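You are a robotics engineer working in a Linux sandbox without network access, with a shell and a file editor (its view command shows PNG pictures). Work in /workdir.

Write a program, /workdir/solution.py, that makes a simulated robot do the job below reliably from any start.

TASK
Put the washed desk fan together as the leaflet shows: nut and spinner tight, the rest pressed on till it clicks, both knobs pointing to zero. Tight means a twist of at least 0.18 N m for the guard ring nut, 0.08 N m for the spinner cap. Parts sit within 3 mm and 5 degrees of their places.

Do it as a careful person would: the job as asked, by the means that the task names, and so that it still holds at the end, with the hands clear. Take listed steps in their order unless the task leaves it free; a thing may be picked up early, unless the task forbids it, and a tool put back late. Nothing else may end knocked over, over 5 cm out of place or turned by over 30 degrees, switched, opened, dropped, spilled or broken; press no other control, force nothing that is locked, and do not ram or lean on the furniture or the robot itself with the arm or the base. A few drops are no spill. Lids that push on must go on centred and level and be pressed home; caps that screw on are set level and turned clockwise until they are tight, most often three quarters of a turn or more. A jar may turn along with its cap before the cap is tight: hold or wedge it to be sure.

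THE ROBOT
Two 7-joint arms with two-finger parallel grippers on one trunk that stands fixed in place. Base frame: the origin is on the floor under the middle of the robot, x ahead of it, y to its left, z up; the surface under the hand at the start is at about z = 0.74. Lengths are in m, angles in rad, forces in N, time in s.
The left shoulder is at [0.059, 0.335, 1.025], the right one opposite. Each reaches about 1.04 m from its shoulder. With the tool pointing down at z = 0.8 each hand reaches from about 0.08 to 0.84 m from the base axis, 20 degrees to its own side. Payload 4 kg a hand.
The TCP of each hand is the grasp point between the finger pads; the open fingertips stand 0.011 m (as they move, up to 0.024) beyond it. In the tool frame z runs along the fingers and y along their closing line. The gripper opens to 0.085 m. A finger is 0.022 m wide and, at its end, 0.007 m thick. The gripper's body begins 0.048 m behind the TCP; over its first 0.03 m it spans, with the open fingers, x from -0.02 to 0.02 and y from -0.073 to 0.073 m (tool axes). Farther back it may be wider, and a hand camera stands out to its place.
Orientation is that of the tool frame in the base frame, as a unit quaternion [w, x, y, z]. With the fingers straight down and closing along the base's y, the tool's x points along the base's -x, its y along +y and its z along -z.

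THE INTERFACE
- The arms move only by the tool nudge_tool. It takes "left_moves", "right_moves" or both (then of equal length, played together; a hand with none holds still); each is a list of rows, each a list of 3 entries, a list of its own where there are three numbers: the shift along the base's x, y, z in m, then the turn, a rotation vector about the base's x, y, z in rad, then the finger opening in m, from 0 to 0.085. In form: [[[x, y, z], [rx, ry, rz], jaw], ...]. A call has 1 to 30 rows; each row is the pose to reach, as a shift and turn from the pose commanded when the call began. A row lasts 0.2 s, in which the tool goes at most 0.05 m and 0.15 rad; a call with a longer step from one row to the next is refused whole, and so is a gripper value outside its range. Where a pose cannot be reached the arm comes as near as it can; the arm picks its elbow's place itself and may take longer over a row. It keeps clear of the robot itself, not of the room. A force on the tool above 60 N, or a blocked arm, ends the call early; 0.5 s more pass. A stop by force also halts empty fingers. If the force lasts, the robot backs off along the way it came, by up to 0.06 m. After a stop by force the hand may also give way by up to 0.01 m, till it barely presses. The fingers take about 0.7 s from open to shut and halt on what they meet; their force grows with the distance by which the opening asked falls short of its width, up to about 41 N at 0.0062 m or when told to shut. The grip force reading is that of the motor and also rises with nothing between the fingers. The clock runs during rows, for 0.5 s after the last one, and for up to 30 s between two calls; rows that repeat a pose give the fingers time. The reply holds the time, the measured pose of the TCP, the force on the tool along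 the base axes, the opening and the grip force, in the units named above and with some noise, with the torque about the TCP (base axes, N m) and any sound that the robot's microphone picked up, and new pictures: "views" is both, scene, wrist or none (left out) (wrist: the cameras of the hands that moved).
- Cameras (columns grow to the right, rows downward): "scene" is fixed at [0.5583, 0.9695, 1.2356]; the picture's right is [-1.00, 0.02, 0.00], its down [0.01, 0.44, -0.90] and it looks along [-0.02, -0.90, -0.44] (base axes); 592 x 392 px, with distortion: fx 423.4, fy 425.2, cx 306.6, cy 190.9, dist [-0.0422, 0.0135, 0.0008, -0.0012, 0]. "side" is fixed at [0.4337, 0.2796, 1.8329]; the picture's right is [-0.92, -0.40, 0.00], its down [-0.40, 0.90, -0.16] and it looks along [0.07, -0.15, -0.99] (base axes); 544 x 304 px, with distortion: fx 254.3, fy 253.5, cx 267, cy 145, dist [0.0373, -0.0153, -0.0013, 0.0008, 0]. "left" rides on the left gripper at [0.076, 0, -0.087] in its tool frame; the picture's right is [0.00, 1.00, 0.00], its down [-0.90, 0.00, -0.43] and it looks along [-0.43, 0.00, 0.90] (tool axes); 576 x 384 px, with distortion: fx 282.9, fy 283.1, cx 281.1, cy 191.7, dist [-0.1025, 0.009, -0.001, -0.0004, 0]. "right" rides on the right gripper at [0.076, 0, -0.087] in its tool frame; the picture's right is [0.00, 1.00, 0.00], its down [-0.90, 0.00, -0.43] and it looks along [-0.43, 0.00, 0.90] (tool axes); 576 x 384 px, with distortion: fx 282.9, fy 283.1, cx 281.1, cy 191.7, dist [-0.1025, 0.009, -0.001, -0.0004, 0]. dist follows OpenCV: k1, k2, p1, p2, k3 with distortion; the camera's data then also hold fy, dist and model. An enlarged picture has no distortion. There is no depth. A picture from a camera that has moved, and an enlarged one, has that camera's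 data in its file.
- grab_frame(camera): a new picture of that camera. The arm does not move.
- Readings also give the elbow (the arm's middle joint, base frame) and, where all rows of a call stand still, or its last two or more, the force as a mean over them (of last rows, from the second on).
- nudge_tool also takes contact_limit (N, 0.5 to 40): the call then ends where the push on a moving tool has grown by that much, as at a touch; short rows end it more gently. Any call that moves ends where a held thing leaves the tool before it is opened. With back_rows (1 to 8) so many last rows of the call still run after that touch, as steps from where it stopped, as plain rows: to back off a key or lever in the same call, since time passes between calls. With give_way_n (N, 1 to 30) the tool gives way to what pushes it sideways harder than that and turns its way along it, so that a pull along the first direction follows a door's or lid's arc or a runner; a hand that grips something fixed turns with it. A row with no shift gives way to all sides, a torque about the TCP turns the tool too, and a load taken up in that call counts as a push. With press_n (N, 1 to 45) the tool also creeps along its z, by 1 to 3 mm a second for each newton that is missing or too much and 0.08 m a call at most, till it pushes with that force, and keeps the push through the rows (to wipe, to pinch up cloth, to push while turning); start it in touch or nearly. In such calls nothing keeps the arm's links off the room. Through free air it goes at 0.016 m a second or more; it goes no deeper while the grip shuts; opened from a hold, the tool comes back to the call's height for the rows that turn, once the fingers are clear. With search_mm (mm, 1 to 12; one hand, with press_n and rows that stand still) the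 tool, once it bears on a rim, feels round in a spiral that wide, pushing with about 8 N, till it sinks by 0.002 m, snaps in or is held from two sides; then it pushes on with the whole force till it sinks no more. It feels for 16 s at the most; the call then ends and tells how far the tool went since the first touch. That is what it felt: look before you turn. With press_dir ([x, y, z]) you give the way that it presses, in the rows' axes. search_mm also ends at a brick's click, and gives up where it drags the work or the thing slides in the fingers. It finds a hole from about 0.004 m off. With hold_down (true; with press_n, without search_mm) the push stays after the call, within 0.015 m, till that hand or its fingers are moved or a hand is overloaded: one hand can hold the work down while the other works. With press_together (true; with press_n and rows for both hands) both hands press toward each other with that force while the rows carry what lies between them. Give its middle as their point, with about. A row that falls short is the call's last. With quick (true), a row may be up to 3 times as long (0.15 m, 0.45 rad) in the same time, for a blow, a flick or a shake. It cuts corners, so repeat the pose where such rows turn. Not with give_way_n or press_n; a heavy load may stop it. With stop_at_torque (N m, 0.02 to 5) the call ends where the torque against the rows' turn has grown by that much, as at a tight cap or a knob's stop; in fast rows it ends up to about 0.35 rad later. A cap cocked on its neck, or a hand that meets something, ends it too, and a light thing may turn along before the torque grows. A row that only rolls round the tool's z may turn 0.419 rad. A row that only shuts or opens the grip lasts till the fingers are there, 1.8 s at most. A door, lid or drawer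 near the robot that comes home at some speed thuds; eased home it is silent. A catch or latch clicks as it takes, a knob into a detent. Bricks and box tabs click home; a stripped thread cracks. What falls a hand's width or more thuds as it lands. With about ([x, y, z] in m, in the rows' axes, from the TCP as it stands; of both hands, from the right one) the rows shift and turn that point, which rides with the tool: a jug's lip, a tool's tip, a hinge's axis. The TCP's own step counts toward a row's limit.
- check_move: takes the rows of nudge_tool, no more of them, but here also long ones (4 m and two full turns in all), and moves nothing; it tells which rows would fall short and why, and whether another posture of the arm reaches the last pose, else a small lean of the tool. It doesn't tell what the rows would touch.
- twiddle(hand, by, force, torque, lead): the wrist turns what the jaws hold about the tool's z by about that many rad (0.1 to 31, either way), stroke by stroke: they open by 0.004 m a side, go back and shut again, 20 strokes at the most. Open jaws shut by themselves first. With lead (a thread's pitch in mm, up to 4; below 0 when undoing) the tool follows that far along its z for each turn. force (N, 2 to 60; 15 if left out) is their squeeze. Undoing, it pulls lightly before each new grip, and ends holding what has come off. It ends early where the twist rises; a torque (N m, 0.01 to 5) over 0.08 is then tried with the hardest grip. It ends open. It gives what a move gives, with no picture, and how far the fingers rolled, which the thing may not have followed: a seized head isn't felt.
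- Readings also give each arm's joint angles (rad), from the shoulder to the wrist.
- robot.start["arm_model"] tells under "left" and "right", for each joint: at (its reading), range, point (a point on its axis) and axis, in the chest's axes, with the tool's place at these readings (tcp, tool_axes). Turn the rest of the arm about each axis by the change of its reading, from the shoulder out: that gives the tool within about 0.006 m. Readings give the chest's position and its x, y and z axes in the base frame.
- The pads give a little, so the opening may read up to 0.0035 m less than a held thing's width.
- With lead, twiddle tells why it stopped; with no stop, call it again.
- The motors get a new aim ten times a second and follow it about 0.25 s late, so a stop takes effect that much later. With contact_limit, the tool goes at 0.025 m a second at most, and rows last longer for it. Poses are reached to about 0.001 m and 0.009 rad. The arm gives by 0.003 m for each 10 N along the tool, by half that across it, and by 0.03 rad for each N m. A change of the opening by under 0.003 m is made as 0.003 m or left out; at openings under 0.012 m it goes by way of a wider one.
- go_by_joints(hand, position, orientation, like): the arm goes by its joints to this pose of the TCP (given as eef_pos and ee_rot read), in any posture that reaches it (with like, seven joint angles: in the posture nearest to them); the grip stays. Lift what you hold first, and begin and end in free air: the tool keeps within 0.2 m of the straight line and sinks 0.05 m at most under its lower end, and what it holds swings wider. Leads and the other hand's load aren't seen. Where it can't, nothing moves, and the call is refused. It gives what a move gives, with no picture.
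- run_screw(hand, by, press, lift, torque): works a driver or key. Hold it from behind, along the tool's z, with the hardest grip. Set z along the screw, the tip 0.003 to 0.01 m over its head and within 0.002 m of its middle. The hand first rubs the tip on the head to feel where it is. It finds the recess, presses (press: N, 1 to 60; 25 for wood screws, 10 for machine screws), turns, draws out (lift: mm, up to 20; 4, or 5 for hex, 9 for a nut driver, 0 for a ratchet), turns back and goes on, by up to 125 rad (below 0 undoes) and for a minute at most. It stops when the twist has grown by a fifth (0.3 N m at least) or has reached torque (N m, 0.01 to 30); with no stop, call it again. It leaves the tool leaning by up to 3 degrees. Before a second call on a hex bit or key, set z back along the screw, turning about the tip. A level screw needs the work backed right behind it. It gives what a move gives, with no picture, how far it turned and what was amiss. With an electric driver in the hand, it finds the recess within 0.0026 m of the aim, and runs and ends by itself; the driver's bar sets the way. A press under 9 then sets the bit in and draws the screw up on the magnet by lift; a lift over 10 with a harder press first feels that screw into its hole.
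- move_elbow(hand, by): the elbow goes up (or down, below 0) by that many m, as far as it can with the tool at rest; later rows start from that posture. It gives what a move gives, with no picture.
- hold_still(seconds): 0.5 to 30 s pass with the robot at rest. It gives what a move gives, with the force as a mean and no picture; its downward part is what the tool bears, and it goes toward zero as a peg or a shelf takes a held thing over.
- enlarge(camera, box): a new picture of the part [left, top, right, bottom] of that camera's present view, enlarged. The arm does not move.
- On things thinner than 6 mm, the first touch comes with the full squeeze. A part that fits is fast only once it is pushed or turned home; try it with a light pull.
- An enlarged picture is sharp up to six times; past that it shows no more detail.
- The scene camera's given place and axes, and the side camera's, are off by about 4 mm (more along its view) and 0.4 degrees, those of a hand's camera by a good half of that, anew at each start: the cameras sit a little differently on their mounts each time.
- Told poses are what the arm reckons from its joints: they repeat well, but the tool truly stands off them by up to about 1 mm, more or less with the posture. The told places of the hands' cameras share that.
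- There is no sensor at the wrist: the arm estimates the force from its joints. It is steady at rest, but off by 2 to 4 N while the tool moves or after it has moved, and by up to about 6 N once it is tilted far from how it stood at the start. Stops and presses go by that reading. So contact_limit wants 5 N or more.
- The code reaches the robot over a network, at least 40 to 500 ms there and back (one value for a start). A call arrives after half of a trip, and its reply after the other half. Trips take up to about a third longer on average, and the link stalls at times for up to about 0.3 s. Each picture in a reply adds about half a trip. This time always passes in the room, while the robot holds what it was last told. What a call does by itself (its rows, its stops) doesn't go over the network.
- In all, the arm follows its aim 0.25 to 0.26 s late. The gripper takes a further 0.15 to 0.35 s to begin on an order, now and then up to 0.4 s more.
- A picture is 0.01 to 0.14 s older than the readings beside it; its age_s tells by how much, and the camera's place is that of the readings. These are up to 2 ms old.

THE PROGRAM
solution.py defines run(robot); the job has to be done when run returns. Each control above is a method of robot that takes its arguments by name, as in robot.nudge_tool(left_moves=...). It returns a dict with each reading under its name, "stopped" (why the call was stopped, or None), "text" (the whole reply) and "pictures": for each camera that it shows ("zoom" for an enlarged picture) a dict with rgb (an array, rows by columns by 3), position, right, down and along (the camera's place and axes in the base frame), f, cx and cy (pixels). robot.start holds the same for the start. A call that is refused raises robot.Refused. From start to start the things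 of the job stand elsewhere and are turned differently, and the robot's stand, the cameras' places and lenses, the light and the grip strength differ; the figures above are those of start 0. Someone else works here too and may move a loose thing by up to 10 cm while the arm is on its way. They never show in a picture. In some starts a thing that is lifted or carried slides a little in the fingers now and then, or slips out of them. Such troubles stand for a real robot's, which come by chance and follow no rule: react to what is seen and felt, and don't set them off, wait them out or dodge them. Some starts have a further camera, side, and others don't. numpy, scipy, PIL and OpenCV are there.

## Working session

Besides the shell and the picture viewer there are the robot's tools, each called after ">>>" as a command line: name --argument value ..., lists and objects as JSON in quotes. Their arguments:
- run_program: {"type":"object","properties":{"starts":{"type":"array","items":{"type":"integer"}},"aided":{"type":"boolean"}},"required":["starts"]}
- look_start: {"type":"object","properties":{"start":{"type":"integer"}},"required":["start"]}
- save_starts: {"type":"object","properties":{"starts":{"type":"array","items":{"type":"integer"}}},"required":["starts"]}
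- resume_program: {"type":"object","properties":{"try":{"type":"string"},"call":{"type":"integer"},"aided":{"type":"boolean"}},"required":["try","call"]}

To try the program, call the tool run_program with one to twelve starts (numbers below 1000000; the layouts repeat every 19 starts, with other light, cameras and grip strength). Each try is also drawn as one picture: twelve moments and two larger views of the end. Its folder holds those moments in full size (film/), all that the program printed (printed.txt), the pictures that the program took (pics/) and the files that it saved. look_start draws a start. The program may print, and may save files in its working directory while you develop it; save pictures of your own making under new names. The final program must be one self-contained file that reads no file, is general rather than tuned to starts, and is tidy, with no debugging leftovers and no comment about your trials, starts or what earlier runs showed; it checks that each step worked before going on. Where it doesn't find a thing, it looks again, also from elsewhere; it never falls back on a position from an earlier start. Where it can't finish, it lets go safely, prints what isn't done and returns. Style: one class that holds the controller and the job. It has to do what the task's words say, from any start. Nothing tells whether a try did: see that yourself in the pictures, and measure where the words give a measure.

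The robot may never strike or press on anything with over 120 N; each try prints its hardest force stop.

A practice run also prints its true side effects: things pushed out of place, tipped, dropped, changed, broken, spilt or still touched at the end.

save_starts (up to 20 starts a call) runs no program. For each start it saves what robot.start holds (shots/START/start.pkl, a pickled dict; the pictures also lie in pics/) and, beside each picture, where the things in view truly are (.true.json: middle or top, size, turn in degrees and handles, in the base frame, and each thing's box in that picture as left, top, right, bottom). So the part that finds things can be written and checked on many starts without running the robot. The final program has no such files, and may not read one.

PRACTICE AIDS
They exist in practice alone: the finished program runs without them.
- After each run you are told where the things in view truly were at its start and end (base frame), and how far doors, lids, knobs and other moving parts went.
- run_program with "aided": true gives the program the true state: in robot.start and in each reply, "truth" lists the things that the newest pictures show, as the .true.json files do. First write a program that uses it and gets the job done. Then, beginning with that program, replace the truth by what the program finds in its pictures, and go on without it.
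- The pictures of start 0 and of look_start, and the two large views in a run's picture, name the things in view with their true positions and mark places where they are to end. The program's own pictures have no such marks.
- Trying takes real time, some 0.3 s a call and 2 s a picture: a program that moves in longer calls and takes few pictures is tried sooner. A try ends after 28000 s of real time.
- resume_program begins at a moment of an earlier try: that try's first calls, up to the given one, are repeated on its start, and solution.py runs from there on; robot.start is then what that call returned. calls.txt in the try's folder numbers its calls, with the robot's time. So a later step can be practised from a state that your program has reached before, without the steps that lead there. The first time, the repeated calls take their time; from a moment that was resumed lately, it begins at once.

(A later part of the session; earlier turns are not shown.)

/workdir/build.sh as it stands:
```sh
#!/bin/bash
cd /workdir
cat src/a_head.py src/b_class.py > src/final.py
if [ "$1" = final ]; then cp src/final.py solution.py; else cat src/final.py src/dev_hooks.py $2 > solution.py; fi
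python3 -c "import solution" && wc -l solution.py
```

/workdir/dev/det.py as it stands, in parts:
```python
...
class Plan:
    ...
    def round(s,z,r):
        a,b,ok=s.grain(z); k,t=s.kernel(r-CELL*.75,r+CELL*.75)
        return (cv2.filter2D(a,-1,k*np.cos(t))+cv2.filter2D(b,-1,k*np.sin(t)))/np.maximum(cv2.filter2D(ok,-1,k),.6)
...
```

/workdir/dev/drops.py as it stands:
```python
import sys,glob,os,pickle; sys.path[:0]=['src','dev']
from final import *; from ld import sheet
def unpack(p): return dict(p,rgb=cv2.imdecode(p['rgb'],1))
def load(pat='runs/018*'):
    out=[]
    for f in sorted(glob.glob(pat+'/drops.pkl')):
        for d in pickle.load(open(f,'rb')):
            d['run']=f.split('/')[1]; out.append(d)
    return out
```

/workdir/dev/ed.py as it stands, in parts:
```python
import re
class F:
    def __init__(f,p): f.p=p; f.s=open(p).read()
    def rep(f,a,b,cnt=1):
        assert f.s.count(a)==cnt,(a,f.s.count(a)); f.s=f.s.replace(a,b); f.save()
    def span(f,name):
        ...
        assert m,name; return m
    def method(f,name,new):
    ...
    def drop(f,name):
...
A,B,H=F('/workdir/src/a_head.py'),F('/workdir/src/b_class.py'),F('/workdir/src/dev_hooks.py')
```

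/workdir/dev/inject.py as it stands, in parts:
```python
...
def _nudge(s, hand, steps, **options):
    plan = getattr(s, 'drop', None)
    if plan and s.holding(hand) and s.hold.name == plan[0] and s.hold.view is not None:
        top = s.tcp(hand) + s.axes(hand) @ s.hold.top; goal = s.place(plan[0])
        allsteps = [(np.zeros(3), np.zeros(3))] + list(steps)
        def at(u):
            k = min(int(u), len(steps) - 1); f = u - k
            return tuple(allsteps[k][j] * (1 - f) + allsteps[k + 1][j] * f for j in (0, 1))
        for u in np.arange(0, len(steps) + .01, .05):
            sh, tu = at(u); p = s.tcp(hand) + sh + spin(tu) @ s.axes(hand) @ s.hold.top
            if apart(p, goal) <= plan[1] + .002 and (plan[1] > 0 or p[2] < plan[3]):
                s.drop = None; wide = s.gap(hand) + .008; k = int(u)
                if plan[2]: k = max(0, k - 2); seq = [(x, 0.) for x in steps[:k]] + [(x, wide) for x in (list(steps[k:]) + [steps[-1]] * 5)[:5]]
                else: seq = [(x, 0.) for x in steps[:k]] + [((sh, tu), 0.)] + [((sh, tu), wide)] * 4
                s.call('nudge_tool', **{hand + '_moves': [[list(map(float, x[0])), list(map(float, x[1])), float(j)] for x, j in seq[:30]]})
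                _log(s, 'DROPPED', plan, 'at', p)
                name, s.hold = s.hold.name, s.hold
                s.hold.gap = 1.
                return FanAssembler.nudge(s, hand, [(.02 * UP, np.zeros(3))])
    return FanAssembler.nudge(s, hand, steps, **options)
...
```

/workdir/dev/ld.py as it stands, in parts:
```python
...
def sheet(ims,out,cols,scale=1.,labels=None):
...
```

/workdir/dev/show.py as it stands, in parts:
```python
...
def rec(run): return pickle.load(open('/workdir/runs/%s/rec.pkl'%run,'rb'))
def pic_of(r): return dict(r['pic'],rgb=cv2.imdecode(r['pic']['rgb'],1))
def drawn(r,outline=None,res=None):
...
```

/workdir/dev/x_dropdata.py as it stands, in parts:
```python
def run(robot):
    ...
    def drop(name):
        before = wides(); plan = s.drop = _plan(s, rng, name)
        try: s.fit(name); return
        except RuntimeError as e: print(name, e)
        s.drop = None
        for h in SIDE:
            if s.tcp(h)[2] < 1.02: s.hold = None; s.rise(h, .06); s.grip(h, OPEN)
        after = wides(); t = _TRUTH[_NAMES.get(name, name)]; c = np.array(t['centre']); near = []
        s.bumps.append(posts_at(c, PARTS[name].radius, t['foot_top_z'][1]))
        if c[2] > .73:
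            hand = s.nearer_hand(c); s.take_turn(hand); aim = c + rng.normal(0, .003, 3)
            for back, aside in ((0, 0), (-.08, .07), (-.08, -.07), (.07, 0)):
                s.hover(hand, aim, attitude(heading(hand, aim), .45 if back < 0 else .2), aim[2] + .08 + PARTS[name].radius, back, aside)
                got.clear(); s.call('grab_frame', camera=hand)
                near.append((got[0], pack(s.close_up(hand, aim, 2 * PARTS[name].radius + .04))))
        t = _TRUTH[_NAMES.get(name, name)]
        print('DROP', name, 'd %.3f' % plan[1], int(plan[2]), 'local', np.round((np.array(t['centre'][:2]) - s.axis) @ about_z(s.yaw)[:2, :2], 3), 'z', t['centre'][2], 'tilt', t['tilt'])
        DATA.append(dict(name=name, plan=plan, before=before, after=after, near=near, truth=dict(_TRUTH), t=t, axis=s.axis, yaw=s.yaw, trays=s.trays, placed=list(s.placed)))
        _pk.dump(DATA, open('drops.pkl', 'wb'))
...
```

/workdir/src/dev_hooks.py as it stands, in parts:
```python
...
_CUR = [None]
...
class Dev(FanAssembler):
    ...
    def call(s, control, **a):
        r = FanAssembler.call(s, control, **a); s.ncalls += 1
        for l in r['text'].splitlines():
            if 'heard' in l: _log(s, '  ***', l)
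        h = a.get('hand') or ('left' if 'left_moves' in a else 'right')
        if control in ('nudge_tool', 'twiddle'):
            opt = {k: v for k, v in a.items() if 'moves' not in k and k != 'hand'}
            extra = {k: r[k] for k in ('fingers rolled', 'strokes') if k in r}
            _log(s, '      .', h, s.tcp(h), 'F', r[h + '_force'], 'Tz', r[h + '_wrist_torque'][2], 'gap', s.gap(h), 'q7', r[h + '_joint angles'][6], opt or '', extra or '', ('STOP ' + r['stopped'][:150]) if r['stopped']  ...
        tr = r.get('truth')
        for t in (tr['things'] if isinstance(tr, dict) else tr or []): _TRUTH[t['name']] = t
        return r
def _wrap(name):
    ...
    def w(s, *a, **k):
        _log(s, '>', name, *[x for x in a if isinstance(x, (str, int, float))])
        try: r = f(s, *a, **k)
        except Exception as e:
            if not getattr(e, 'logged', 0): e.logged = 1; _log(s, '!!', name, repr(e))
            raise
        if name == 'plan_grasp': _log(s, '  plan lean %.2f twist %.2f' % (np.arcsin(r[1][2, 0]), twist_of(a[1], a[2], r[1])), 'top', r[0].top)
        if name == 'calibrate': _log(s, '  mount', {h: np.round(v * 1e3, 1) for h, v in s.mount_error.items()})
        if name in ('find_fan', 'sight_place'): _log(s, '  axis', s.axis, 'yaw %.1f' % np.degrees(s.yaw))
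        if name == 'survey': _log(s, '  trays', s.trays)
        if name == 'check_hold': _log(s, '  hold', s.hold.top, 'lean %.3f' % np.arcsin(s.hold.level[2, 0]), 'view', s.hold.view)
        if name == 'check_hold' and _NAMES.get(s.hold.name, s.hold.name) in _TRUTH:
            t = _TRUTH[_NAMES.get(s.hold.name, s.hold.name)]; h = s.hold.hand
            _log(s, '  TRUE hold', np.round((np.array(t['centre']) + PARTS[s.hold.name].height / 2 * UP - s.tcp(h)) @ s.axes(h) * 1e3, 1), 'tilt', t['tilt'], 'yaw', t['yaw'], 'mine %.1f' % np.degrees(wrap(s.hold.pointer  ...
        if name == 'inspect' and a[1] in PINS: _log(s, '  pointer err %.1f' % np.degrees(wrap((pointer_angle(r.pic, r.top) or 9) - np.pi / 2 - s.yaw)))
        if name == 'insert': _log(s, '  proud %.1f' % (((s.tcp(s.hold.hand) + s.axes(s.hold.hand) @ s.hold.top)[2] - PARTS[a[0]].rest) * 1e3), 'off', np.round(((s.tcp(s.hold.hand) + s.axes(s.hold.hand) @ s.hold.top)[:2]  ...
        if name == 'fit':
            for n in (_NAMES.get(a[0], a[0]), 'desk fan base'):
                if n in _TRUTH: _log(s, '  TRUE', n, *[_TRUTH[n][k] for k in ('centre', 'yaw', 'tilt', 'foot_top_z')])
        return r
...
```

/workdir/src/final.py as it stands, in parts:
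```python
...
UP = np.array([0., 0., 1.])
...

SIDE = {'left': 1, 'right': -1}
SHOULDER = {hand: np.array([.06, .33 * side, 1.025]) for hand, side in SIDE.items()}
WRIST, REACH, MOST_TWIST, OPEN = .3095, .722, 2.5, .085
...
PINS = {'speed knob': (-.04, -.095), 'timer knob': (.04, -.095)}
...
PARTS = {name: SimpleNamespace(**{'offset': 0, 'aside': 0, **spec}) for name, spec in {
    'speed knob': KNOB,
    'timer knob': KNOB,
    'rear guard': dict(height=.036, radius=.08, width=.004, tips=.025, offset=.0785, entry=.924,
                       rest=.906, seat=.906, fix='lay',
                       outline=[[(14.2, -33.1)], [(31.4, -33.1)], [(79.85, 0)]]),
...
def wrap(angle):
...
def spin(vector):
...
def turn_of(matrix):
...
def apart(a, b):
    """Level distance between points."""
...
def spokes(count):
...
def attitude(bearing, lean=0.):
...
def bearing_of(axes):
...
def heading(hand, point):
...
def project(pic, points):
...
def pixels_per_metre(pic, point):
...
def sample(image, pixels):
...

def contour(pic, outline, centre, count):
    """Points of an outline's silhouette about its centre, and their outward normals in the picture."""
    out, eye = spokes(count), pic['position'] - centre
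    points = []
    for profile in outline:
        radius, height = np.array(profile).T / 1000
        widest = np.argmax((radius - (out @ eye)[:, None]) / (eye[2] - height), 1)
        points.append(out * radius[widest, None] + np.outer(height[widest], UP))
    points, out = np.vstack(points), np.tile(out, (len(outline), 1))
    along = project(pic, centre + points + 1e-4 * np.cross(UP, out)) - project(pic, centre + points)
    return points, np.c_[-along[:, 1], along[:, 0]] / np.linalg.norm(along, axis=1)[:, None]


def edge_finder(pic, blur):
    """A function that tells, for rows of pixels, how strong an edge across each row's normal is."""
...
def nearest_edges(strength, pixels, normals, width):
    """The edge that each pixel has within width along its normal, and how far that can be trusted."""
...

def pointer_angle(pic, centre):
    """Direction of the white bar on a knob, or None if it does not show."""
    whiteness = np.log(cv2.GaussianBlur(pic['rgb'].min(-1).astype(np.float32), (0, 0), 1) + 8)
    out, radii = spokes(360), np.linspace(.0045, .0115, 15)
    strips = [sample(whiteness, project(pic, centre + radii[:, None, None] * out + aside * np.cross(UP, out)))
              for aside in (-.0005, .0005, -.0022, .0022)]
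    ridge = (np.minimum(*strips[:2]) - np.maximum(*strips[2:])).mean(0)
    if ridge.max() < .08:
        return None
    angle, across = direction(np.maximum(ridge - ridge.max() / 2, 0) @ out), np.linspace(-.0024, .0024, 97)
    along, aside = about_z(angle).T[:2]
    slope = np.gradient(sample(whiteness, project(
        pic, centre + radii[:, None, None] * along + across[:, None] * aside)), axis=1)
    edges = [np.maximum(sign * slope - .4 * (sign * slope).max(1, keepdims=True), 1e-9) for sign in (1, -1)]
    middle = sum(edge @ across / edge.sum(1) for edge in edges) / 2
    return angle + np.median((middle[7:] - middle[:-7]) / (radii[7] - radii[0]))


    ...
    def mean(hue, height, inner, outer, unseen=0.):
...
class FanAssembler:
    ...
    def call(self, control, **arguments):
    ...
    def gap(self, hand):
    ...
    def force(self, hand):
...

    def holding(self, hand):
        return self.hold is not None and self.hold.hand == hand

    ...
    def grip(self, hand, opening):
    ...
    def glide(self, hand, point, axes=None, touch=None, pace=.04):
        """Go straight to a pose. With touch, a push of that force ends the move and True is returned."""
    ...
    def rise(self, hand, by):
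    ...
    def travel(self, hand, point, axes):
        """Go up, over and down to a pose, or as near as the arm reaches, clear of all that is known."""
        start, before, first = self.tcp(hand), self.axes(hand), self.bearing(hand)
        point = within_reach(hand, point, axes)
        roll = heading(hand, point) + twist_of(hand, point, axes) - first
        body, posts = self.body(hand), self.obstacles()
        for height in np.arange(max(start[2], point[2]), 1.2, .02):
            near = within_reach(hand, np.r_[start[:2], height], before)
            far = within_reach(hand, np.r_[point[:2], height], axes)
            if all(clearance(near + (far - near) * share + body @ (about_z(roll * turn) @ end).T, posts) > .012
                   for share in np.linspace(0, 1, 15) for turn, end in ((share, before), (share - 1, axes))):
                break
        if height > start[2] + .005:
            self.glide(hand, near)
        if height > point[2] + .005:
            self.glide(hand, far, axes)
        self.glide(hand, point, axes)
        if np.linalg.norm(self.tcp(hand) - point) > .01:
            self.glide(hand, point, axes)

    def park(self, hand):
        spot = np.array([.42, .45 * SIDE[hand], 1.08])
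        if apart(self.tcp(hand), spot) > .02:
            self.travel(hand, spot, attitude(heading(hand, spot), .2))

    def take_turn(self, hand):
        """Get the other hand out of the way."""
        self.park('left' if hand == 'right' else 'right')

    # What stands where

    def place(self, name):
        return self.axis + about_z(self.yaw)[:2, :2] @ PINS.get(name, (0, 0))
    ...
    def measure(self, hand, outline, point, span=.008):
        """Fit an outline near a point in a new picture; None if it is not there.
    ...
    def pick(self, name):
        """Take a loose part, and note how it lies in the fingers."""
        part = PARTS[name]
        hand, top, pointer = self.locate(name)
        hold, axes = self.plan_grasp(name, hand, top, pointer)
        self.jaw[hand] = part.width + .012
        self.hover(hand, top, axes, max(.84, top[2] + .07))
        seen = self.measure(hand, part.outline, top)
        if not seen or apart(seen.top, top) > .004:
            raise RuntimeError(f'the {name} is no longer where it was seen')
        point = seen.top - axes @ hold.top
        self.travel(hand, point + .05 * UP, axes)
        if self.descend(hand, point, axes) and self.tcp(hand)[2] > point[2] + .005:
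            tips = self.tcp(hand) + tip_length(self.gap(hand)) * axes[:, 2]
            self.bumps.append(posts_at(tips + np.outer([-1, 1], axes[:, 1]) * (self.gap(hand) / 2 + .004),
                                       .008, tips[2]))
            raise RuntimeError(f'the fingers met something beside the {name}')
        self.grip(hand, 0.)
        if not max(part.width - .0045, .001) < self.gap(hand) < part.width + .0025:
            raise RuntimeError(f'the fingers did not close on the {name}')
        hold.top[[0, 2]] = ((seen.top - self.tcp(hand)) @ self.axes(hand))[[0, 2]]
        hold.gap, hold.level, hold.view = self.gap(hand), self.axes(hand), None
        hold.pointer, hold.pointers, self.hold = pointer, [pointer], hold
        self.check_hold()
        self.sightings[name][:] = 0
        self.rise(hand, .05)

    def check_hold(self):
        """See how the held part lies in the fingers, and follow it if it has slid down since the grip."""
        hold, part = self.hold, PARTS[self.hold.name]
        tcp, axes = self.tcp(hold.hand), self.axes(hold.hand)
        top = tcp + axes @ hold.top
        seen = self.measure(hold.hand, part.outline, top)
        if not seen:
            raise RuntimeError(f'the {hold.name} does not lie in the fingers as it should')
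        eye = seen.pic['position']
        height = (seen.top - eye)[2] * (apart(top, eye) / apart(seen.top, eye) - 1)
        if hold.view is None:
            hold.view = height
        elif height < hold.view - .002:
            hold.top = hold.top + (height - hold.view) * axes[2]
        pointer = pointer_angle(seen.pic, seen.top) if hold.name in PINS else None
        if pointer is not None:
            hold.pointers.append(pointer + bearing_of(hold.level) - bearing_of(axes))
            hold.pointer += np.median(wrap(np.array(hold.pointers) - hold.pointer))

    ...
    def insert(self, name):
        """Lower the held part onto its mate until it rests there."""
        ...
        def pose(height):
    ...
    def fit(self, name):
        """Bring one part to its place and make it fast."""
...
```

View /tmp/m.png

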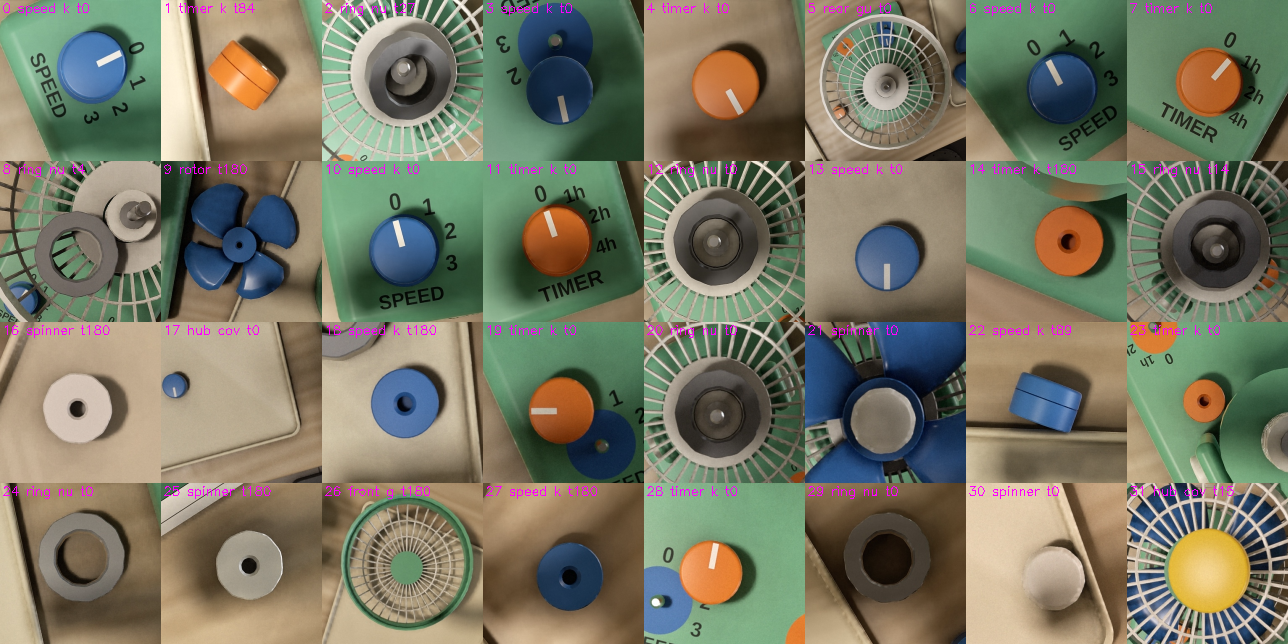

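```bash
cd /workdir && cat > /tmp/e.py <<'E'
import sys; sys.path.insert(0,'dev')
from ed import *
B.method('check_hold','''
    def check_hold(self):
        """See how the held part lies in the fingers, and follow it if it has slid down."""
        hold, part = self.hold, PARTS[self.hold.name]
        tcp, axes = self.tcp(hold.hand), self.axes(hold.hand)
        top = tcp + axes @ hold.top
        seen = self.measure(hold.hand, part.outline, top)
        if not seen:
            raise RuntimeError(f'the {hold.name} does not lie in the fingers as it should')
        eye = seen.pic['position']
        slide = (eye - top)[2] * (apart(top, eye) / apart(seen.top, eye) - 1)
        if slide > .0035:
            hold.top = hold.top - slide * UP @ axes
        pointer = pointer_angle(seen.pic, seen.top) if hold.name in PINS else None
        if pointer is not None:
            hold.pointers.append(pointer + bearing_of(hold.level) - bearing_of(axes))
            hold.pointer += np.median(wrap(np.array(hold.pointers) - hold.pointer))
''')
B.rep('hold.gap, hold.level, hold.view = self.gap(hand), self.axes(hand), None','hold.gap, hold.level = self.gap(hand), self.axes(hand)')
B.rep('''        self.check_hold()
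        self.sightings[name][:] = 0
        self.rise(hand, .05)
''','''        self.sightings[name][:] = 0
        self.rise(hand, .05)
        self.check_hold()
''')
B.method('park','''
    def park(self, hand):
        """Bring the hand to its side of the table, and the arm to its plain posture."""
        spot = np.array([.42, .45 * SIDE[hand], 1.08])
        axes = attitude(heading(hand, spot), .2)
        if apart(self.tcp(hand), spot) > .02:
            self.travel(hand, spot, axes)
        if self.contorted(hand):
            self.call('go_by_joints', hand=hand, position=spot.tolist(), like=[0, .3, 0, 1.5, 0, 1.2, 0],
                      orientation=np.roll(Rotation.from_matrix(axes).as_quat(), 1).tolist())
''')
B.method('take_turn','''
    def take_turn(self, hand):
        """Get the other hand out of the way."""
        self.park(OTHER[hand])
        if self.contorted(hand):
            self.park(hand)
''')
B.rep('''    def holding(self, hand):''','''    def contorted(self, hand):
        """Whether the elbow or the wrist has swung out of the arm's upright plane."""
        return max(map(abs, self.readings[hand + '_joint angles'][2:5:2])) > .5

    def holding(self, hand):''')
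A.rep("SIDE = {'left': 1, 'right': -1}\n","SIDE, OTHER = {'left': 1, 'right': -1}, {'left': 'right', 'right': 'left'}\n")
H.rep(", 'view', s.hold.view","")
H.rep("'q7', r[h + '_joint angles'][6]","'q', np.round(r[h + '_joint angles'][2:], 1)")
E
python3 /tmp/e.py; sed -i 's/ and s.hold.view is not None//' dev/inject.py
cat > /tmp/x.py <<'E'
def run(robot):
    s = _CUR[0] = Dev(robot); M = np.array([.45, 0, 1.2])
    def rep(tag, h, p, a): print(tag, h, 'err', np.round((s.tcp(h) - p) * 1e3, 1), 'rot %.3f' % np.linalg.norm(turn_of(s.axes(h) @ a.T)), 'q', np.round(s.readings[h + '_joint angles'], 1), 'F', s.force(h), 't', s.readings['time_s'])
    for h in SIDE: s.park(h)
    for a, lean in (('left', 1.75), ('left', .17), ('left', -.17), ('right', 1.75), ('right', -.9), ('right', .9)):
        b = OTHER[a]
        try:
            Bx = spin([SIDE[a] * 1.4, 0, 0]) @ attitude(0)
            Ax = attitude(-SIDE[a] * np.pi / 2 * np.sign(lean), lean)
            s.jaw[a], s.jaw[b] = .0277, .04
            pa, pb = M - .017 * Ax[:, 2], M - .019 * Bx[:, 2]
            s.glide(a, pa, Ax); rep('A %.2f' % lean, a, pa, Ax)
            s.glide(b, pb - .12 * Bx[:, 2], Bx)
            r = s.glide(b, pb, Bx, touch=12); rep('   B %s' % r, b, pb, Bx)
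            if s.readings['stopped'] or 'short' in s.readings['text']: print(s.readings['text'][:300])
            s.grip(b, .0277)
            if lean in (1.75, .17) and a == 'left': s.call('enlarge', camera=b, box=[100, 100, 476, 350])
            s.grip(a, .04)
            s.glide(a, pa - .1 * Ax[:, 2], Ax)
            s.park(a); s.park(b)
        except Exception as e: print('EXC', e); break
    open('log.txt', 'w').write('\n'.join(_LOG) + '\n')
E
./build.sh x /tmp/x.py
```

```text
1201 solution.py
```

>>> run_program --starts '[3]' --aided true

```text
start 3: the program ran to its end; ended at 43 s after 16 calls; force stops 0; side effects: none; picture: runs/019_start3/film.png
truly, at the start (base frame, m): desk fan base middle [0.673, 0.01, 0.835], turned 103.0 degrees; rear fan guard middle [0.687, 0.293, 0.762], turned 179.0 degrees; fan rotor middle [0.545, -0.24, 0.758], turned -170.0 degrees; speed knob middle [0.491, 0.247, 0.752], turned 87.0 degrees; timer knob middle [0.687, 0.158, 0.752], turned 155.0 degrees; guard ring nut middle [0.577, 0.187, 0.751], turned -91.0 degrees; spinner cap middle [0.527, -0.387, 0.752], turned 139.0 degrees; front fan guard middle [0.671, -0.342, 0.771], turned -100.0 degrees; hub cover middle [0.507, 0.193, 0.753], turned -91.0 degrees; fan drying tray middle [0.616, -0.301, 0.745], turned -100.0 degrees; fan drying tray middle [0.623, 0.261, 0.745], turned -91.0 degrees
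truly, at the end (base frame, m): desk fan base middle [0.673, 0.01, 0.835], turned 103.0 degrees; rear fan guard middle [0.687, 0.293, 0.762], turned 179.0 degrees; fan rotor middle [0.545, -0.24, 0.758], turned -170.0 degrees; speed knob middle [0.491, 0.247, 0.752], turned 87.0 degrees; timer knob middle [0.687, 0.158, 0.752], turned 155.0 degrees; guard ring nut middle [0.577, 0.187, 0.751], turned -91.0 degrees; spinner cap middle [0.527, -0.387, 0.752], turned 139.0 degrees; front fan guard middle [0.671, -0.342, 0.771], turned -100.0 degrees; hub cover middle [0.507, 0.193, 0.753], turned -91.0 degrees; green toddler t-shirt middle [0.65, 0.569, 0.762], its own corners (two of the hem, then the upper outer ends) [[0.695, 0.513, 0.756], [0.664, 0.516, 0.741], [0.678, 0.573, 0.741], [0.546, 0.516, 0.741]], the middle of its top edge [0.634, 0.604, 0.744], 23% lying open; fan drying tray middle [0.623, 0.261, 0.745], turned -91.0 degrees
A 1.75 left err [ 0.   0.4 -0.6] rot 0.003 q [ 0.   0.5  0.   2.  -1.7  1.7  2.5] F [1. 1. 4.] t 23.4
   B False right err [-0.6 -0.1 -0.2] rot 0.004 q [-0.1  0.3 -0.1  1.8 -1.4  1.4  0.6] F [ 1.5 -1.8  0.1] t 32.4
EXC cannot access local variable 'height' where it is not associated with a value
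```

```bash
cd /workdir && cat > /tmp/e.py <<'E'
import sys; sys.path.insert(0,'dev')
from ed import *
B.rep('''        for height in np.arange(max(start[2], point[2]), 1.2, .02):''','''        least = max(start[2], point[2])
        for height in np.arange(least, max(least + .01, 1.2), .02):''')
E
python3 /tmp/e.py; ./build.sh x /tmp/x.py
```

```text
1202 solution.py
```

>>> run_program --starts '[3]'

```text
start 3: the program ran to its end; ended at 193 s after 71 calls; force stops 0; side effects: none; picture: runs/020_start3/film.png
truly, at the start (base frame, m): desk fan base middle [0.673, 0.01, 0.835], turned 103.0 degrees; rear fan guard middle [0.687, 0.293, 0.762], turned 179.0 degrees; fan rotor middle [0.545, -0.24, 0.758], turned -170.0 degrees; speed knob middle [0.491, 0.247, 0.752], turned 87.0 degrees; timer knob middle [0.687, 0.158, 0.752], turned 155.0 degrees; guard ring nut middle [0.577, 0.187, 0.751], turned -91.0 degrees; spinner cap middle [0.527, -0.387, 0.752], turned 139.0 degrees; front fan guard middle [0.671, -0.342, 0.771], turned -100.0 degrees; hub cover middle [0.507, 0.193, 0.753], turned -91.0 degrees; fan drying tray middle [0.616, -0.301, 0.745], turned -100.0 degrees; fan drying tray middle [0.623, 0.261, 0.745], turned -91.0 degrees
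truly, at the end (base frame, m): desk fan base middle [0.673, 0.01, 0.835], turned 103.0 degrees; rear fan guard middle [0.687, 0.293, 0.762], turned 179.0 degrees; fan rotor middle [0.545, -0.24, 0.758], turned -170.0 degrees; speed knob middle [0.491, 0.247, 0.752], turned 87.0 degrees; timer knob middle [0.687, 0.158, 0.752], turned 155.0 degrees; guard ring nut middle [0.577, 0.187, 0.751], turned -91.0 degrees; spinner cap middle [0.527, -0.387, 0.752], turned 139.0 degrees; front fan guard middle [0.671, -0.342, 0.771], turned -100.0 degrees; hub cover middle [0.507, 0.193, 0.753], turned -91.0 degrees; green toddler t-shirt middle [0.65, 0.569, 0.762], its own corners (two of the hem, then the upper outer ends) [[0.695, 0.513, 0.756], [0.664, 0.516, 0.741], [0.678, 0.573, 0.741], [0.546, 0.516, 0.741]], the middle of its top edge [0.634, 0.604, 0.744], 23% lying open; fan drying tray middle [0.616, -0.301, 0.745], turned -100.0 degrees; fan drying tray middle [0.623, 0.261, 0.745], turned -91.0 degrees
A 1.75 left err [-0.1  0.5 -0.5] rot 0.003 q [ 0.   0.5  0.   2.  -1.7  1.7  2.5] F [1.2 0.9 3.7] t 23.4
   B False right err [-0.2 -0.3 -0.2] rot 0.006 q [-0.1  0.3 -0.1  1.8 -1.4  1.4  0.6] F [ 0.5 -2.4  0. ] t 32.4
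A 0.17 left err [ 0.1 -0.5 -0.5] rot 0.005 q [ 0.3  0.6 -0.9  0.7  0.3  1.9  0.7] F [ 0.   0.3 -0.8] t 52.0
   B False right err [-0.1  0.7  0.1] rot 0.004 q [-0.1  0.3 -0.1  1.8 -1.4  1.4  0.6] F [ 1.7 -1.6 -0.3] t 61.0
A -0.17 left err [ 0.1  0.8 -0.6] rot 0.010 q [ 0.6  0.5 -0.1  0.7 -0.1  1.8 -2.3] F [-0.6  0.7  0.8] t 79.3
   B False right err [-0.7  0.  -1.1] rot 0.005 q [-0.1  0.3 -0.1  1.8 -1.4  1.4  0.6] F [ 1.7 -1.5  0.1] t 88.3
A 1.75 right err [-0.1  0.  -0.1] rot 0.010 q [ 2.3 -1.   1.8  2.  -1.3  0.7  2.4] F [ 1.8 -1.4 -0.8] t 107.3
   B False left err [-0.4 -0.3 -0.7] rot 0.006 q [-0.4  0.4 -0.5  1.8 -1.3  1.3  0.5] F [1.9 0.5 2.2] t 116.3
A -0.90 right err [ 0.4 -0.1  0. ] rot 0.005 q [ 0.1  0.2 -0.1  1.5 -0.9  1.3 -1.6] F [ 0.5 -2.1  0.5] t 135.6
   B False left err [ 0.6 -0.4 -0.1] rot 0.006 q [-0.4  0.4 -0.5  1.8 -1.3  1.3  0.5] F [2.5 1.3 3.4] t 144.7
A 0.90 right err [0.6 0.3 0.2] rot 0.005 q [ 0.1  0.2 -0.2  1.5 -0.9  1.3  1.5] F [ 0.  -2.2 -1.1] t 169.1
   B False left err [ 0.5  0.1 -0.4] rot 0.002 q [-0.4  0.3 -0.5  1.8 -1.3  1.3  0.5] F [2.5 1.3 2. ] t 178.2
```

```bash
cd /workdir && cat > /tmp/t2.py <<'E'
import sys; sys.path.insert(0,'dev')
from drops import *
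D=load(); ims=[]
for i in (8,21,25,14):
    d=D[i]; c=np.array(d['t']['centre'])
    for p in d['after']:
        p=unpack(p); u,v=project(p,c).astype(int); im=cv2.copyMakeBorder(p['rgb'],400,400,400,400,0)
        u,v=np.clip(u,-300,800),np.clip(v,-300,600)
        ims.append(cv2.resize(im[v+340:v+460,u+320:u+480],None,fx=1.6,fy=1.6))
sheet(ims,'/tmp/m.png',5,1)
E
python3 /tmp/t2.py
```

```text
(no output)
```

View /tmp/m.png

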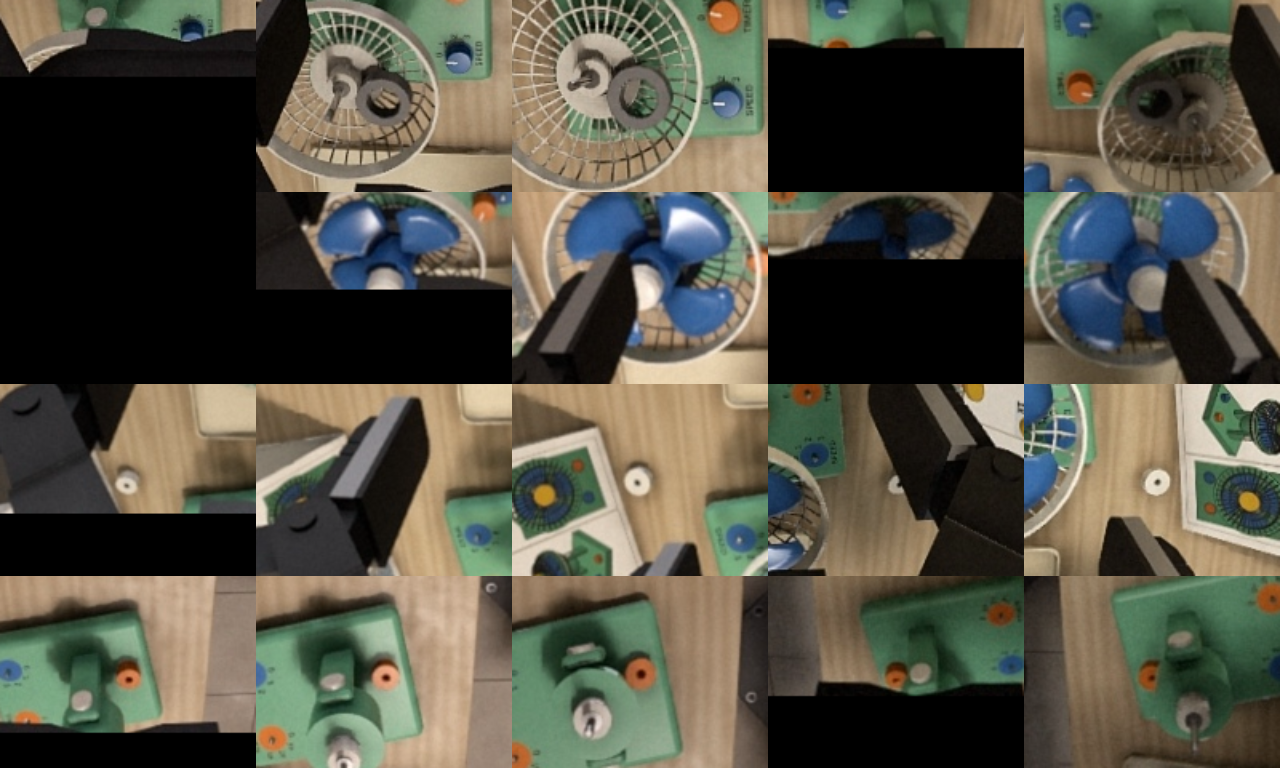

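```bash
cd /workdir && cat > /tmp/t2.py <<'E'
import sys; sys.path.insert(0,'dev')
from drops import *
from show import rec,pic_of
D=load(); ims=[]
for i in (9,26):
    for k in (0,1): ims.append(unpack(D[i]['near'][k][1])['rgb'][20:364,88:488].copy())
R=rec('018_start3')
for nm in ('rotor','front guard'):
    r=[r for r in R if r['nm']==nm and r['who'] in('calibrate','pick')]; ims.append(pic_of(r[min(1,len(r)-1)])['rgb'][20:364,88:488].copy())
sheet([ims[k] for k in (0,1,4,2,3,5)],'/tmp/m.png',3,1)
E
python3 /tmp/t2.py
```

```text
(no output)
```

View /tmp/m.png

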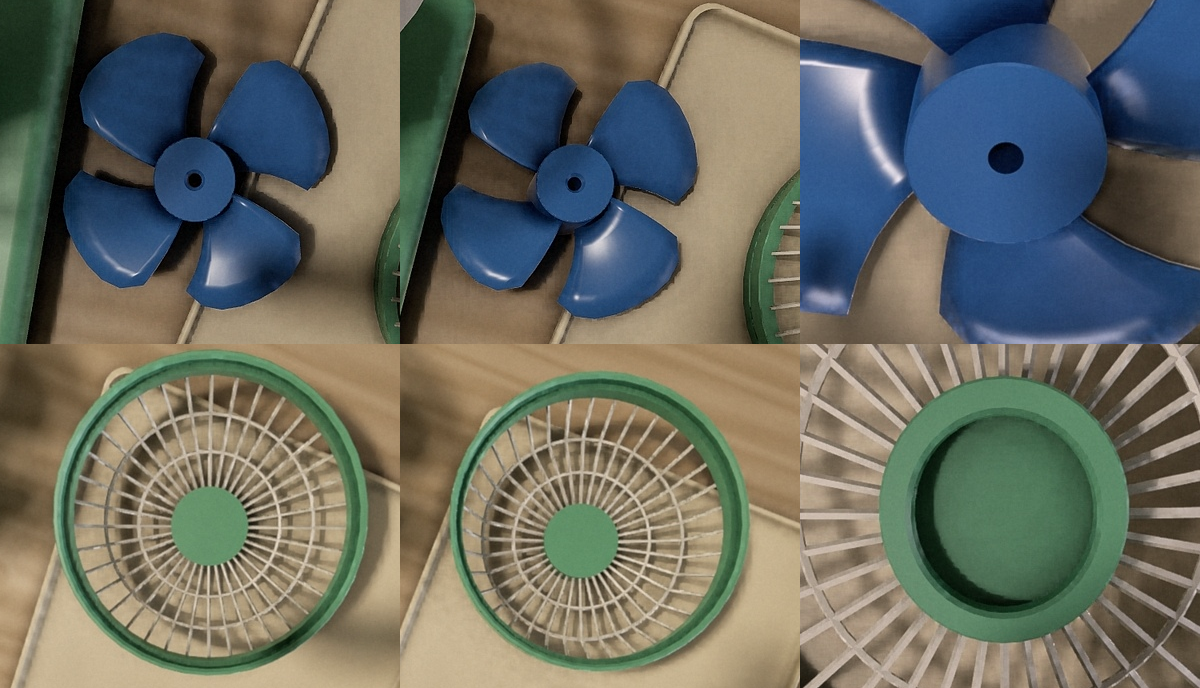

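```bash
cd /workdir && cat > /tmp/e.py <<'E'
import sys; sys.path.insert(0,'dev')
from ed import *
A.rep('''def pointer_angle(''','''def rims(pic, shape, centre, frame, count):
    """Points on those circles of a shape that face the camera, and their normals in the picture."""
    out, eye = spokes(count), (pic['position'] - centre) @ frame
    profile = np.array([(0, shape[0][1]), *shape, (0, shape[-1][1])]) / 1000
    (radius, height), (outward, upward) = profile[1:].T, np.diff(profile, axis=0).T
    facing = outward * (eye[2] - height) > upward * ((out @ eye)[:, None] - radius)
    spoke, circle = np.nonzero(facing[:, :-1] | facing[:, 1:])
    points = (out[spoke] * radius[circle, None] + np.outer(height[circle], UP)) @ frame.T
    return points, normals_of(pic, centre + points, np.cross(frame[:, 2], points))


def rough_poses(pics, shape, centre):
    """The best fitting poses of a shape near centre, from a search over shifts and tilts."""
    radius, height = abs(np.array(shape)).max(0) / 1000
    steps = np.arange(-.036, .0361, .0015)
    shifts = np.stack(np.meshgrid(steps[12:-12], steps[12:-12], steps[abs(steps) < height + .013]), -1)
    shifts = shifts.reshape(-1, 1, 3)
    scales = [pixels_per_metre(pic, centre) for pic in pics]
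    finders = [edge_finder(pic, max(1, .0008 * scale)) for pic, scale in zip(pics, scales)]
    cells = [((project(pic, centre + shifts) - project(pic, centre)) / scale - steps[0]) / .0015
             for pic, scale in zip(pics, scales)]
    square, poses, spacing = np.dstack(np.meshgrid(steps, steps)).reshape(-1, 2), [], max(.14, .0036 / radius)
    for tilt in np.linspace(0, np.pi, round(np.pi / spacing) + 1):
        for way in spokes(int(2 * np.pi * np.sin(tilt) / spacing) + 1) if radius < .02 or np.sin(tilt) < .65 else ():
            frame, match = spin(tilt * way), 0
            for pic, scale, strength, cell in zip(pics, scales, finders, cells):
                points, normals = rims(pic, shape, centre, frame, 20)
                edges = strength(project(pic, centre + points)[:, None] + square * scale, normals)
                match = match + sample(np.float32(edges / (edges + .15)).mean(0).reshape(len(steps), -1), cell)
            poses.append((match.max(), centre + shifts[match.argmax(), 0], frame))
    return [pose[1:] for pose in sorted(poses, key=lambda pose: -pose[0])[:4]]


def fit_pose(pics, shape, centre, frame):
    """Refine a shape's pose in several pictures; returns the share of it that lies on edges, and the pose."""
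    finders, scales = [edge_finder(pic, 1.5) for pic in pics], [pixels_per_metre(pic, centre) for pic in pics]

    def misses(change):
        return np.concatenate([
            ((project(pic, centre + change[:3] + points @ spin(frame[:, :2] @ change[3:]).T) - found)
             * normals).sum(1) / scale for pic, scale, (points, normals), (found, _) in zip(pics, scales, drawn, edges)])

    for band in (.002, .0014, .001, .0007, .0005):
        drawn = [rims(pic, shape, centre, frame, 60) for pic in pics]
        edges = [nearest_edges(strength, project(pic, centre + points), normals, max(band * scale, 1.5))
                 for pic, scale, strength, (points, normals) in zip(pics, scales, finders, drawn)]
        trust = np.concatenate([trust for _, trust in edges])
        change = least_squares(lambda change: 1000 * trust * misses(change), np.zeros(5), loss='cauchy',
                               f_scale=band * 400, x_scale=[.001, .001, .001, .05, .05]).x
        share = np.mean((trust > 0) & (abs(misses(change)) < .0004 + .8 / min(scales)))
        centre, frame = centre + change[:3], spin(frame[:, :2] @ change[3:]) @ frame
    return share, centre, frame


def find_pose(pics, shape, centre):
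    """The best fit of a shape near centre, whichever way up it lies."""
    return max((fit_pose(pics, shape, middle, frame * [1, sign, sign])
                for middle, frame in rough_poses(pics, shape, centre) for sign in (1, -1)), key=lambda fit: fit[0])


def pointer_angle(''')
A.rep('''    along = project(pic, centre + points + 1e-4 * np.cross(UP, out)) - project(pic, centre + points)
    return points, np.c_[-along[:, 1], along[:, 0]] / np.linalg.norm(along, axis=1)[:, None]
''','''    return points, normals_of(pic, centre + points, np.cross(UP, points))
''')
A.rep('''    points, out = np.vstack(points), np.tile(out, (len(outline), 1))
''','''    points = np.vstack(points)
''')
A.rep('''def contour(''','''def normals_of(pic, points, tangents):
    """A curve's normals in the picture."""
    along = project(pic, points + .01 * tangents) - project(pic, points)
    return np.c_[-along[:, 1], along[:, 0]] / np.linalg.norm(along, axis=1)[:, None]


def contour(''')
E
python3 /tmp/e.py; ./build.sh; cat > dev/t_pose.py <<'E'
import sys,time; sys.path.insert(0,'dev')
from drops import *
K=[(13.6,8.2),(13.85,-8.5),(3.7,-8.5)]
SH={'speed knob':K,'timer knob':K,'spinner':[(12,7.7),(14,3.5),(14,-8),(3.3,-8)],'ring nut':[(13.8,7),(22.9,7),(22.9,-7),(13.8,-7)],
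'hub cover':[(23.65,7.5),(23.65,-2.5),(18,-9)],'rotor':[(3.25,14),(19,14),(19,-14),(4.6,-14)],
'rear guard':[(14.2,-15),(31.4,-15),(79.8,18),(31.4,-18),(14.2,-18)],'front guard':[(18.15,27.5),(24.1,27.5),(84,-27.5),(24.1,19)]}
SH={n:getattr(PARTS[n],'shape',SH[n]) for n in SH}
def draw(pic,shape,c,F):
    im=pic['rgb'].copy()
    for p in project(pic,c+rims(pic,shape,c,F,40)[0]): cv2.circle(im,(int(round(p[0])),int(round(p[1]))),2,(255,0,0),-1)
    return im[:,96:480].copy()
if __name__=='__main__':
    D=load(); rng=np.random.default_rng(0); ims=[]; lab=[]
    for i in map(int,sys.argv[1:]) if sys.argv[1:] else range(len(D)):
        d=D[i]
        if i in (17,23): continue
        pics=[unpack(n[1]) for n in d['near'][1:]]; c=np.array(d['t']['centre']); t=time.time()
        sh,cc,F=find_pose(pics,SH[d['name']],c+rng.normal(0,.004,3))
        print(i,d['name'],'true tilt',d['t']['tilt'],'mine %.0f'%np.degrees(np.arccos(F[2,2])),'share %.2f'%sh,np.round((cc-c)*1e3,1),'%.1fs'%(time.time()-t))
        ims.append(draw(pics[0],SH[d['name']],cc,F)); lab.append(str(i))
    sheet(ims,'/tmp/m.png',int(os.environ.get('C',8)),float(os.environ.get('S',.42)),lab)
E
python3 dev/t_pose.py
```

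```text
1245 solution.py
0 speed knob true tilt 0 mine 1 share 0.97 [ 0.1 -0.  -0.1] 6.4s
1 timer knob true tilt 84 mine 84 share 0.93 [ 0.8  0.3 -0.3] 5.4s
2 ring nut true tilt 27 mine 26 share 0.94 [ 0.9 -0.3 -0.3] 4.4s
3 speed knob true tilt 0 mine 1 share 0.97 [-0.  -0.6  1. ] 6.1s
4 timer knob true tilt 0 mine 0 share 0.96 [ 0.1 -0.3  0. ] 6.5s
5 rear guard true tilt 0 mine 0 share 0.89 [-0.1  0.3  0.4] 7.1s
6 speed knob true tilt 0 mine 1 share 0.97 [-0.6 -0.3 -0.5] 5.5s
7 timer knob true tilt 0 mine 2 share 0.96 [-0.   0.3 -0.6] 6.4s
8 ring nut true tilt 4 mine 177 share 0.95 [-0.   0.7 -0.6] 4.2s
9 rotor true tilt 180 mine 2 share 0.90 [ 0.7  0.8 -1.5] 9.9s
10 speed knob true tilt 0 mine 1 share 0.96 [-0.3  0.6  0.1] 5.2s
11 timer knob true tilt 0 mine 3 share 0.94 [ 0.1  0.3 -0.3] 5.4s
12 ring nut true tilt 0 mine 1 share 0.92 [-0.4  0.6  0.2] 4.5s
13 speed knob true tilt 0 mine 1 share 1.00 [-0.3  0.1  0. ] 5.3s
14 timer knob true tilt 180 mine 2 share 0.67 [ 0.6 -0.6  1.3] 5.9s
15 ring nut true tilt 14 mine 14 share 0.88 [-0.  -0.1 -0.1] 5.3s
16 spinner true tilt 180 mine 179 share 0.94 [-0.4  0.2 -0.7] 8.2s
18 speed knob true tilt 180 mine 6 share 0.92 [-1.2 -0.2  2.1] 7.4s
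19 timer knob true tilt 0 mine 3 share 0.92 [-0.8  0.4  0.5] 6.8s
20 ring nut true tilt 0 mine 179 share 0.90 [-1.1  0.6 -0.5] 5.2s
21 spinner true tilt 0 mine 1 share 0.80 [-1.1  0.5  0.4] 8.4s
22 speed knob true tilt 89 mine 89 share 0.88 [0.3 1.1 0.2] 6.5s
24 ring nut true tilt 0 mine 179 share 0.99 [ 0.3  0.9 -0.8] 5.8s
25 spinner true tilt 180 mine 180 share 0.97 [-0.1  0.7 -0.2] 8.2s
26 front guard true tilt 180 mine 179 share 0.75 [-0.2  1.   4.5] 5.9s
27 speed knob true tilt 180 mine 4 share 0.95 [-1.2 -1.2  1.7] 6.6s
28 timer knob true tilt 0 mine 1 share 0.95 [-0.   0.1 -0.7] 6.3s
29 ring nut true tilt 0 mine 0 share 0.97 [-1.1 -1.3 -0.5] 5.5s
30 spinner true tilt 0 mine 2 share 0.77 [-0.1  0.3 -1.4] 7.5s
31 hub cover true tilt 15 mine 18 share 1.00 [ 0.4 -0.4 -1.6] 4.1s
```

```bash
cd /workdir && cat > /tmp/t3.py <<'E'
import sys; sys.path.insert(0,'dev')
from t_pose import *
from scipy.ndimage import maximum_filter
D=load()
for i in (18,27,14,13,16,25,30,9,26,5,31):
    d=D[i]; pics=[unpack(n[1]) for n in d['near']]; c=np.array(d['t']['centre']); P=PARTS[d['name']]
    F=np.diag([1.,-1,-1]) if d['t']['tilt']>90 else np.eye(3)
    if i==31: sh,c,F=find_pose(pics,SH[d['name']],c)
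    sh,c2,F=fit_pose(pics,SH[d['name']],c,F); c2[2]=np.mean(d['t']['foot_top_z'])
    rs=np.arange(.002,P.radius+.003,.0001 if P.radius<.03 else .00025); hs=np.arange(-P.height/2-.003,P.height/2+.003,.0005); M=np.zeros((len(rs),len(hs))); out=spokes(48)@F.T
    for pic in pics:
        st=edge_finder(pic,1.3)
        for k,h in enumerate(hs):
            pts=c2+out[:,None]*rs[:,None]+F[:,2]*h; n=normals_of(pic,pts[:,len(rs)//2],np.cross(F[:,2],out)*.01)
            e=st(project(pic,pts),n); M[:,k]+=(e/(e+.15)).mean(0)/len(pics)
    pk=np.argwhere((M==maximum_filter(M,(5,7)))&(M>.17)); pk=sorted(pk,key=lambda p:-M[tuple(p)])[:7]
    print(i,d['name'],d['t']['tilt'],'%.2f'%sh,' '.join('(%.1f,%.1f:%.2f)'%(rs[a]*1e3,hs[b]*1e3,M[a,b]) for a,b in pk))
E
python3 /tmp/t3.py; C=4 S=.7 python3 dev/t_pose.py 14 18 27 22 >/dev/null
```

```text
18 speed knob 180 0.74 (14.0,-8.0:0.81) (2.9,-7.5:0.73) (4.6,-9.0:0.53) (2.1,-5.0:0.48) (2.0,-10.0:0.48) (2.2,-0.5:0.46) (4.3,7.5:0.31)
27 speed knob 180 0.78 (13.8,-9.0:0.85) (3.3,-7.5:0.79) (4.7,-9.5:0.59) (3.9,-11.0:0.55) (3.8,2.5:0.32) (16.2,9.5:0.27) (15.1,9.5:0.27)
14 timer knob 180 0.62 (13.9,-9.0:0.58) (3.5,-8.0:0.56) (4.0,-10.5:0.53) (14.7,-1.0:0.49) (14.9,2.5:0.48) (15.2,9.5:0.37) (5.4,11.0:0.37)
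13 speed knob 0 1.00 (13.5,7.5:0.88) (14.3,2.5:0.61) (14.5,-5.0:0.59) (16.6,1.0:0.38) (5.8,-10.0:0.27) (7.7,-5.5:0.27) (9.4,-10.0:0.27)
16 spinner 180 0.95 (3.3,-7.0:0.80) (14.0,-7.5:0.60) (4.2,-8.5:0.44) (14.5,1.0:0.42) (3.5,4.5:0.27) (15.4,10.5:0.25) (15.6,-2.0:0.25)
25 spinner 180 0.97 (3.3,-7.5:0.81) (14.0,-8.0:0.73) (14.5,0.0:0.51) (4.2,-9.0:0.48) (15.7,-3.5:0.36) (3.2,1.5:0.32) (3.5,9.5:0.30)
30 spinner 0 0.74 (14.1,2.0:0.56) (13.3,10.5:0.45) (12.0,6.5:0.25) (16.1,-3.0:0.24) (15.6,9.0:0.23) (12.6,-6.0:0.23) (15.1,7.0:0.22)
9 rotor 180 0.77 (3.3,-12.0:0.87) (18.8,-12.5:0.81) (66.5,-5.0:0.56) (20.3,6.5:0.50) (21.0,14.5:0.44) (61.3,-17.0:0.40) (26.0,5.5:0.38)
26 front guard 180 0.88 (83.8,-26.5:0.84) (77.3,-13.0:0.82) (23.5,13.0:0.77) (80.3,-25.5:0.74) (83.3,-3.0:0.72) (81.8,-5.5:0.72) (83.8,-14.5:0.70)
5 rear guard 0 0.88 (80.3,17.5:0.75) (31.8,-15.5:0.67) (76.8,19.0:0.62) (51.0,-14.0:0.61) (67.0,-12.0:0.60) (65.0,-12.5:0.60) (49.0,-13.5:0.60)
31 hub cover 15 0.96 (23.7,6.5:0.87) (23.7,-4.5:0.55) (19.4,-12.0:0.38) (26.3,11.5:0.34) (20.6,-1.0:0.34) (17.3,-12.0:0.30) (26.1,-4.5:0.29)
```

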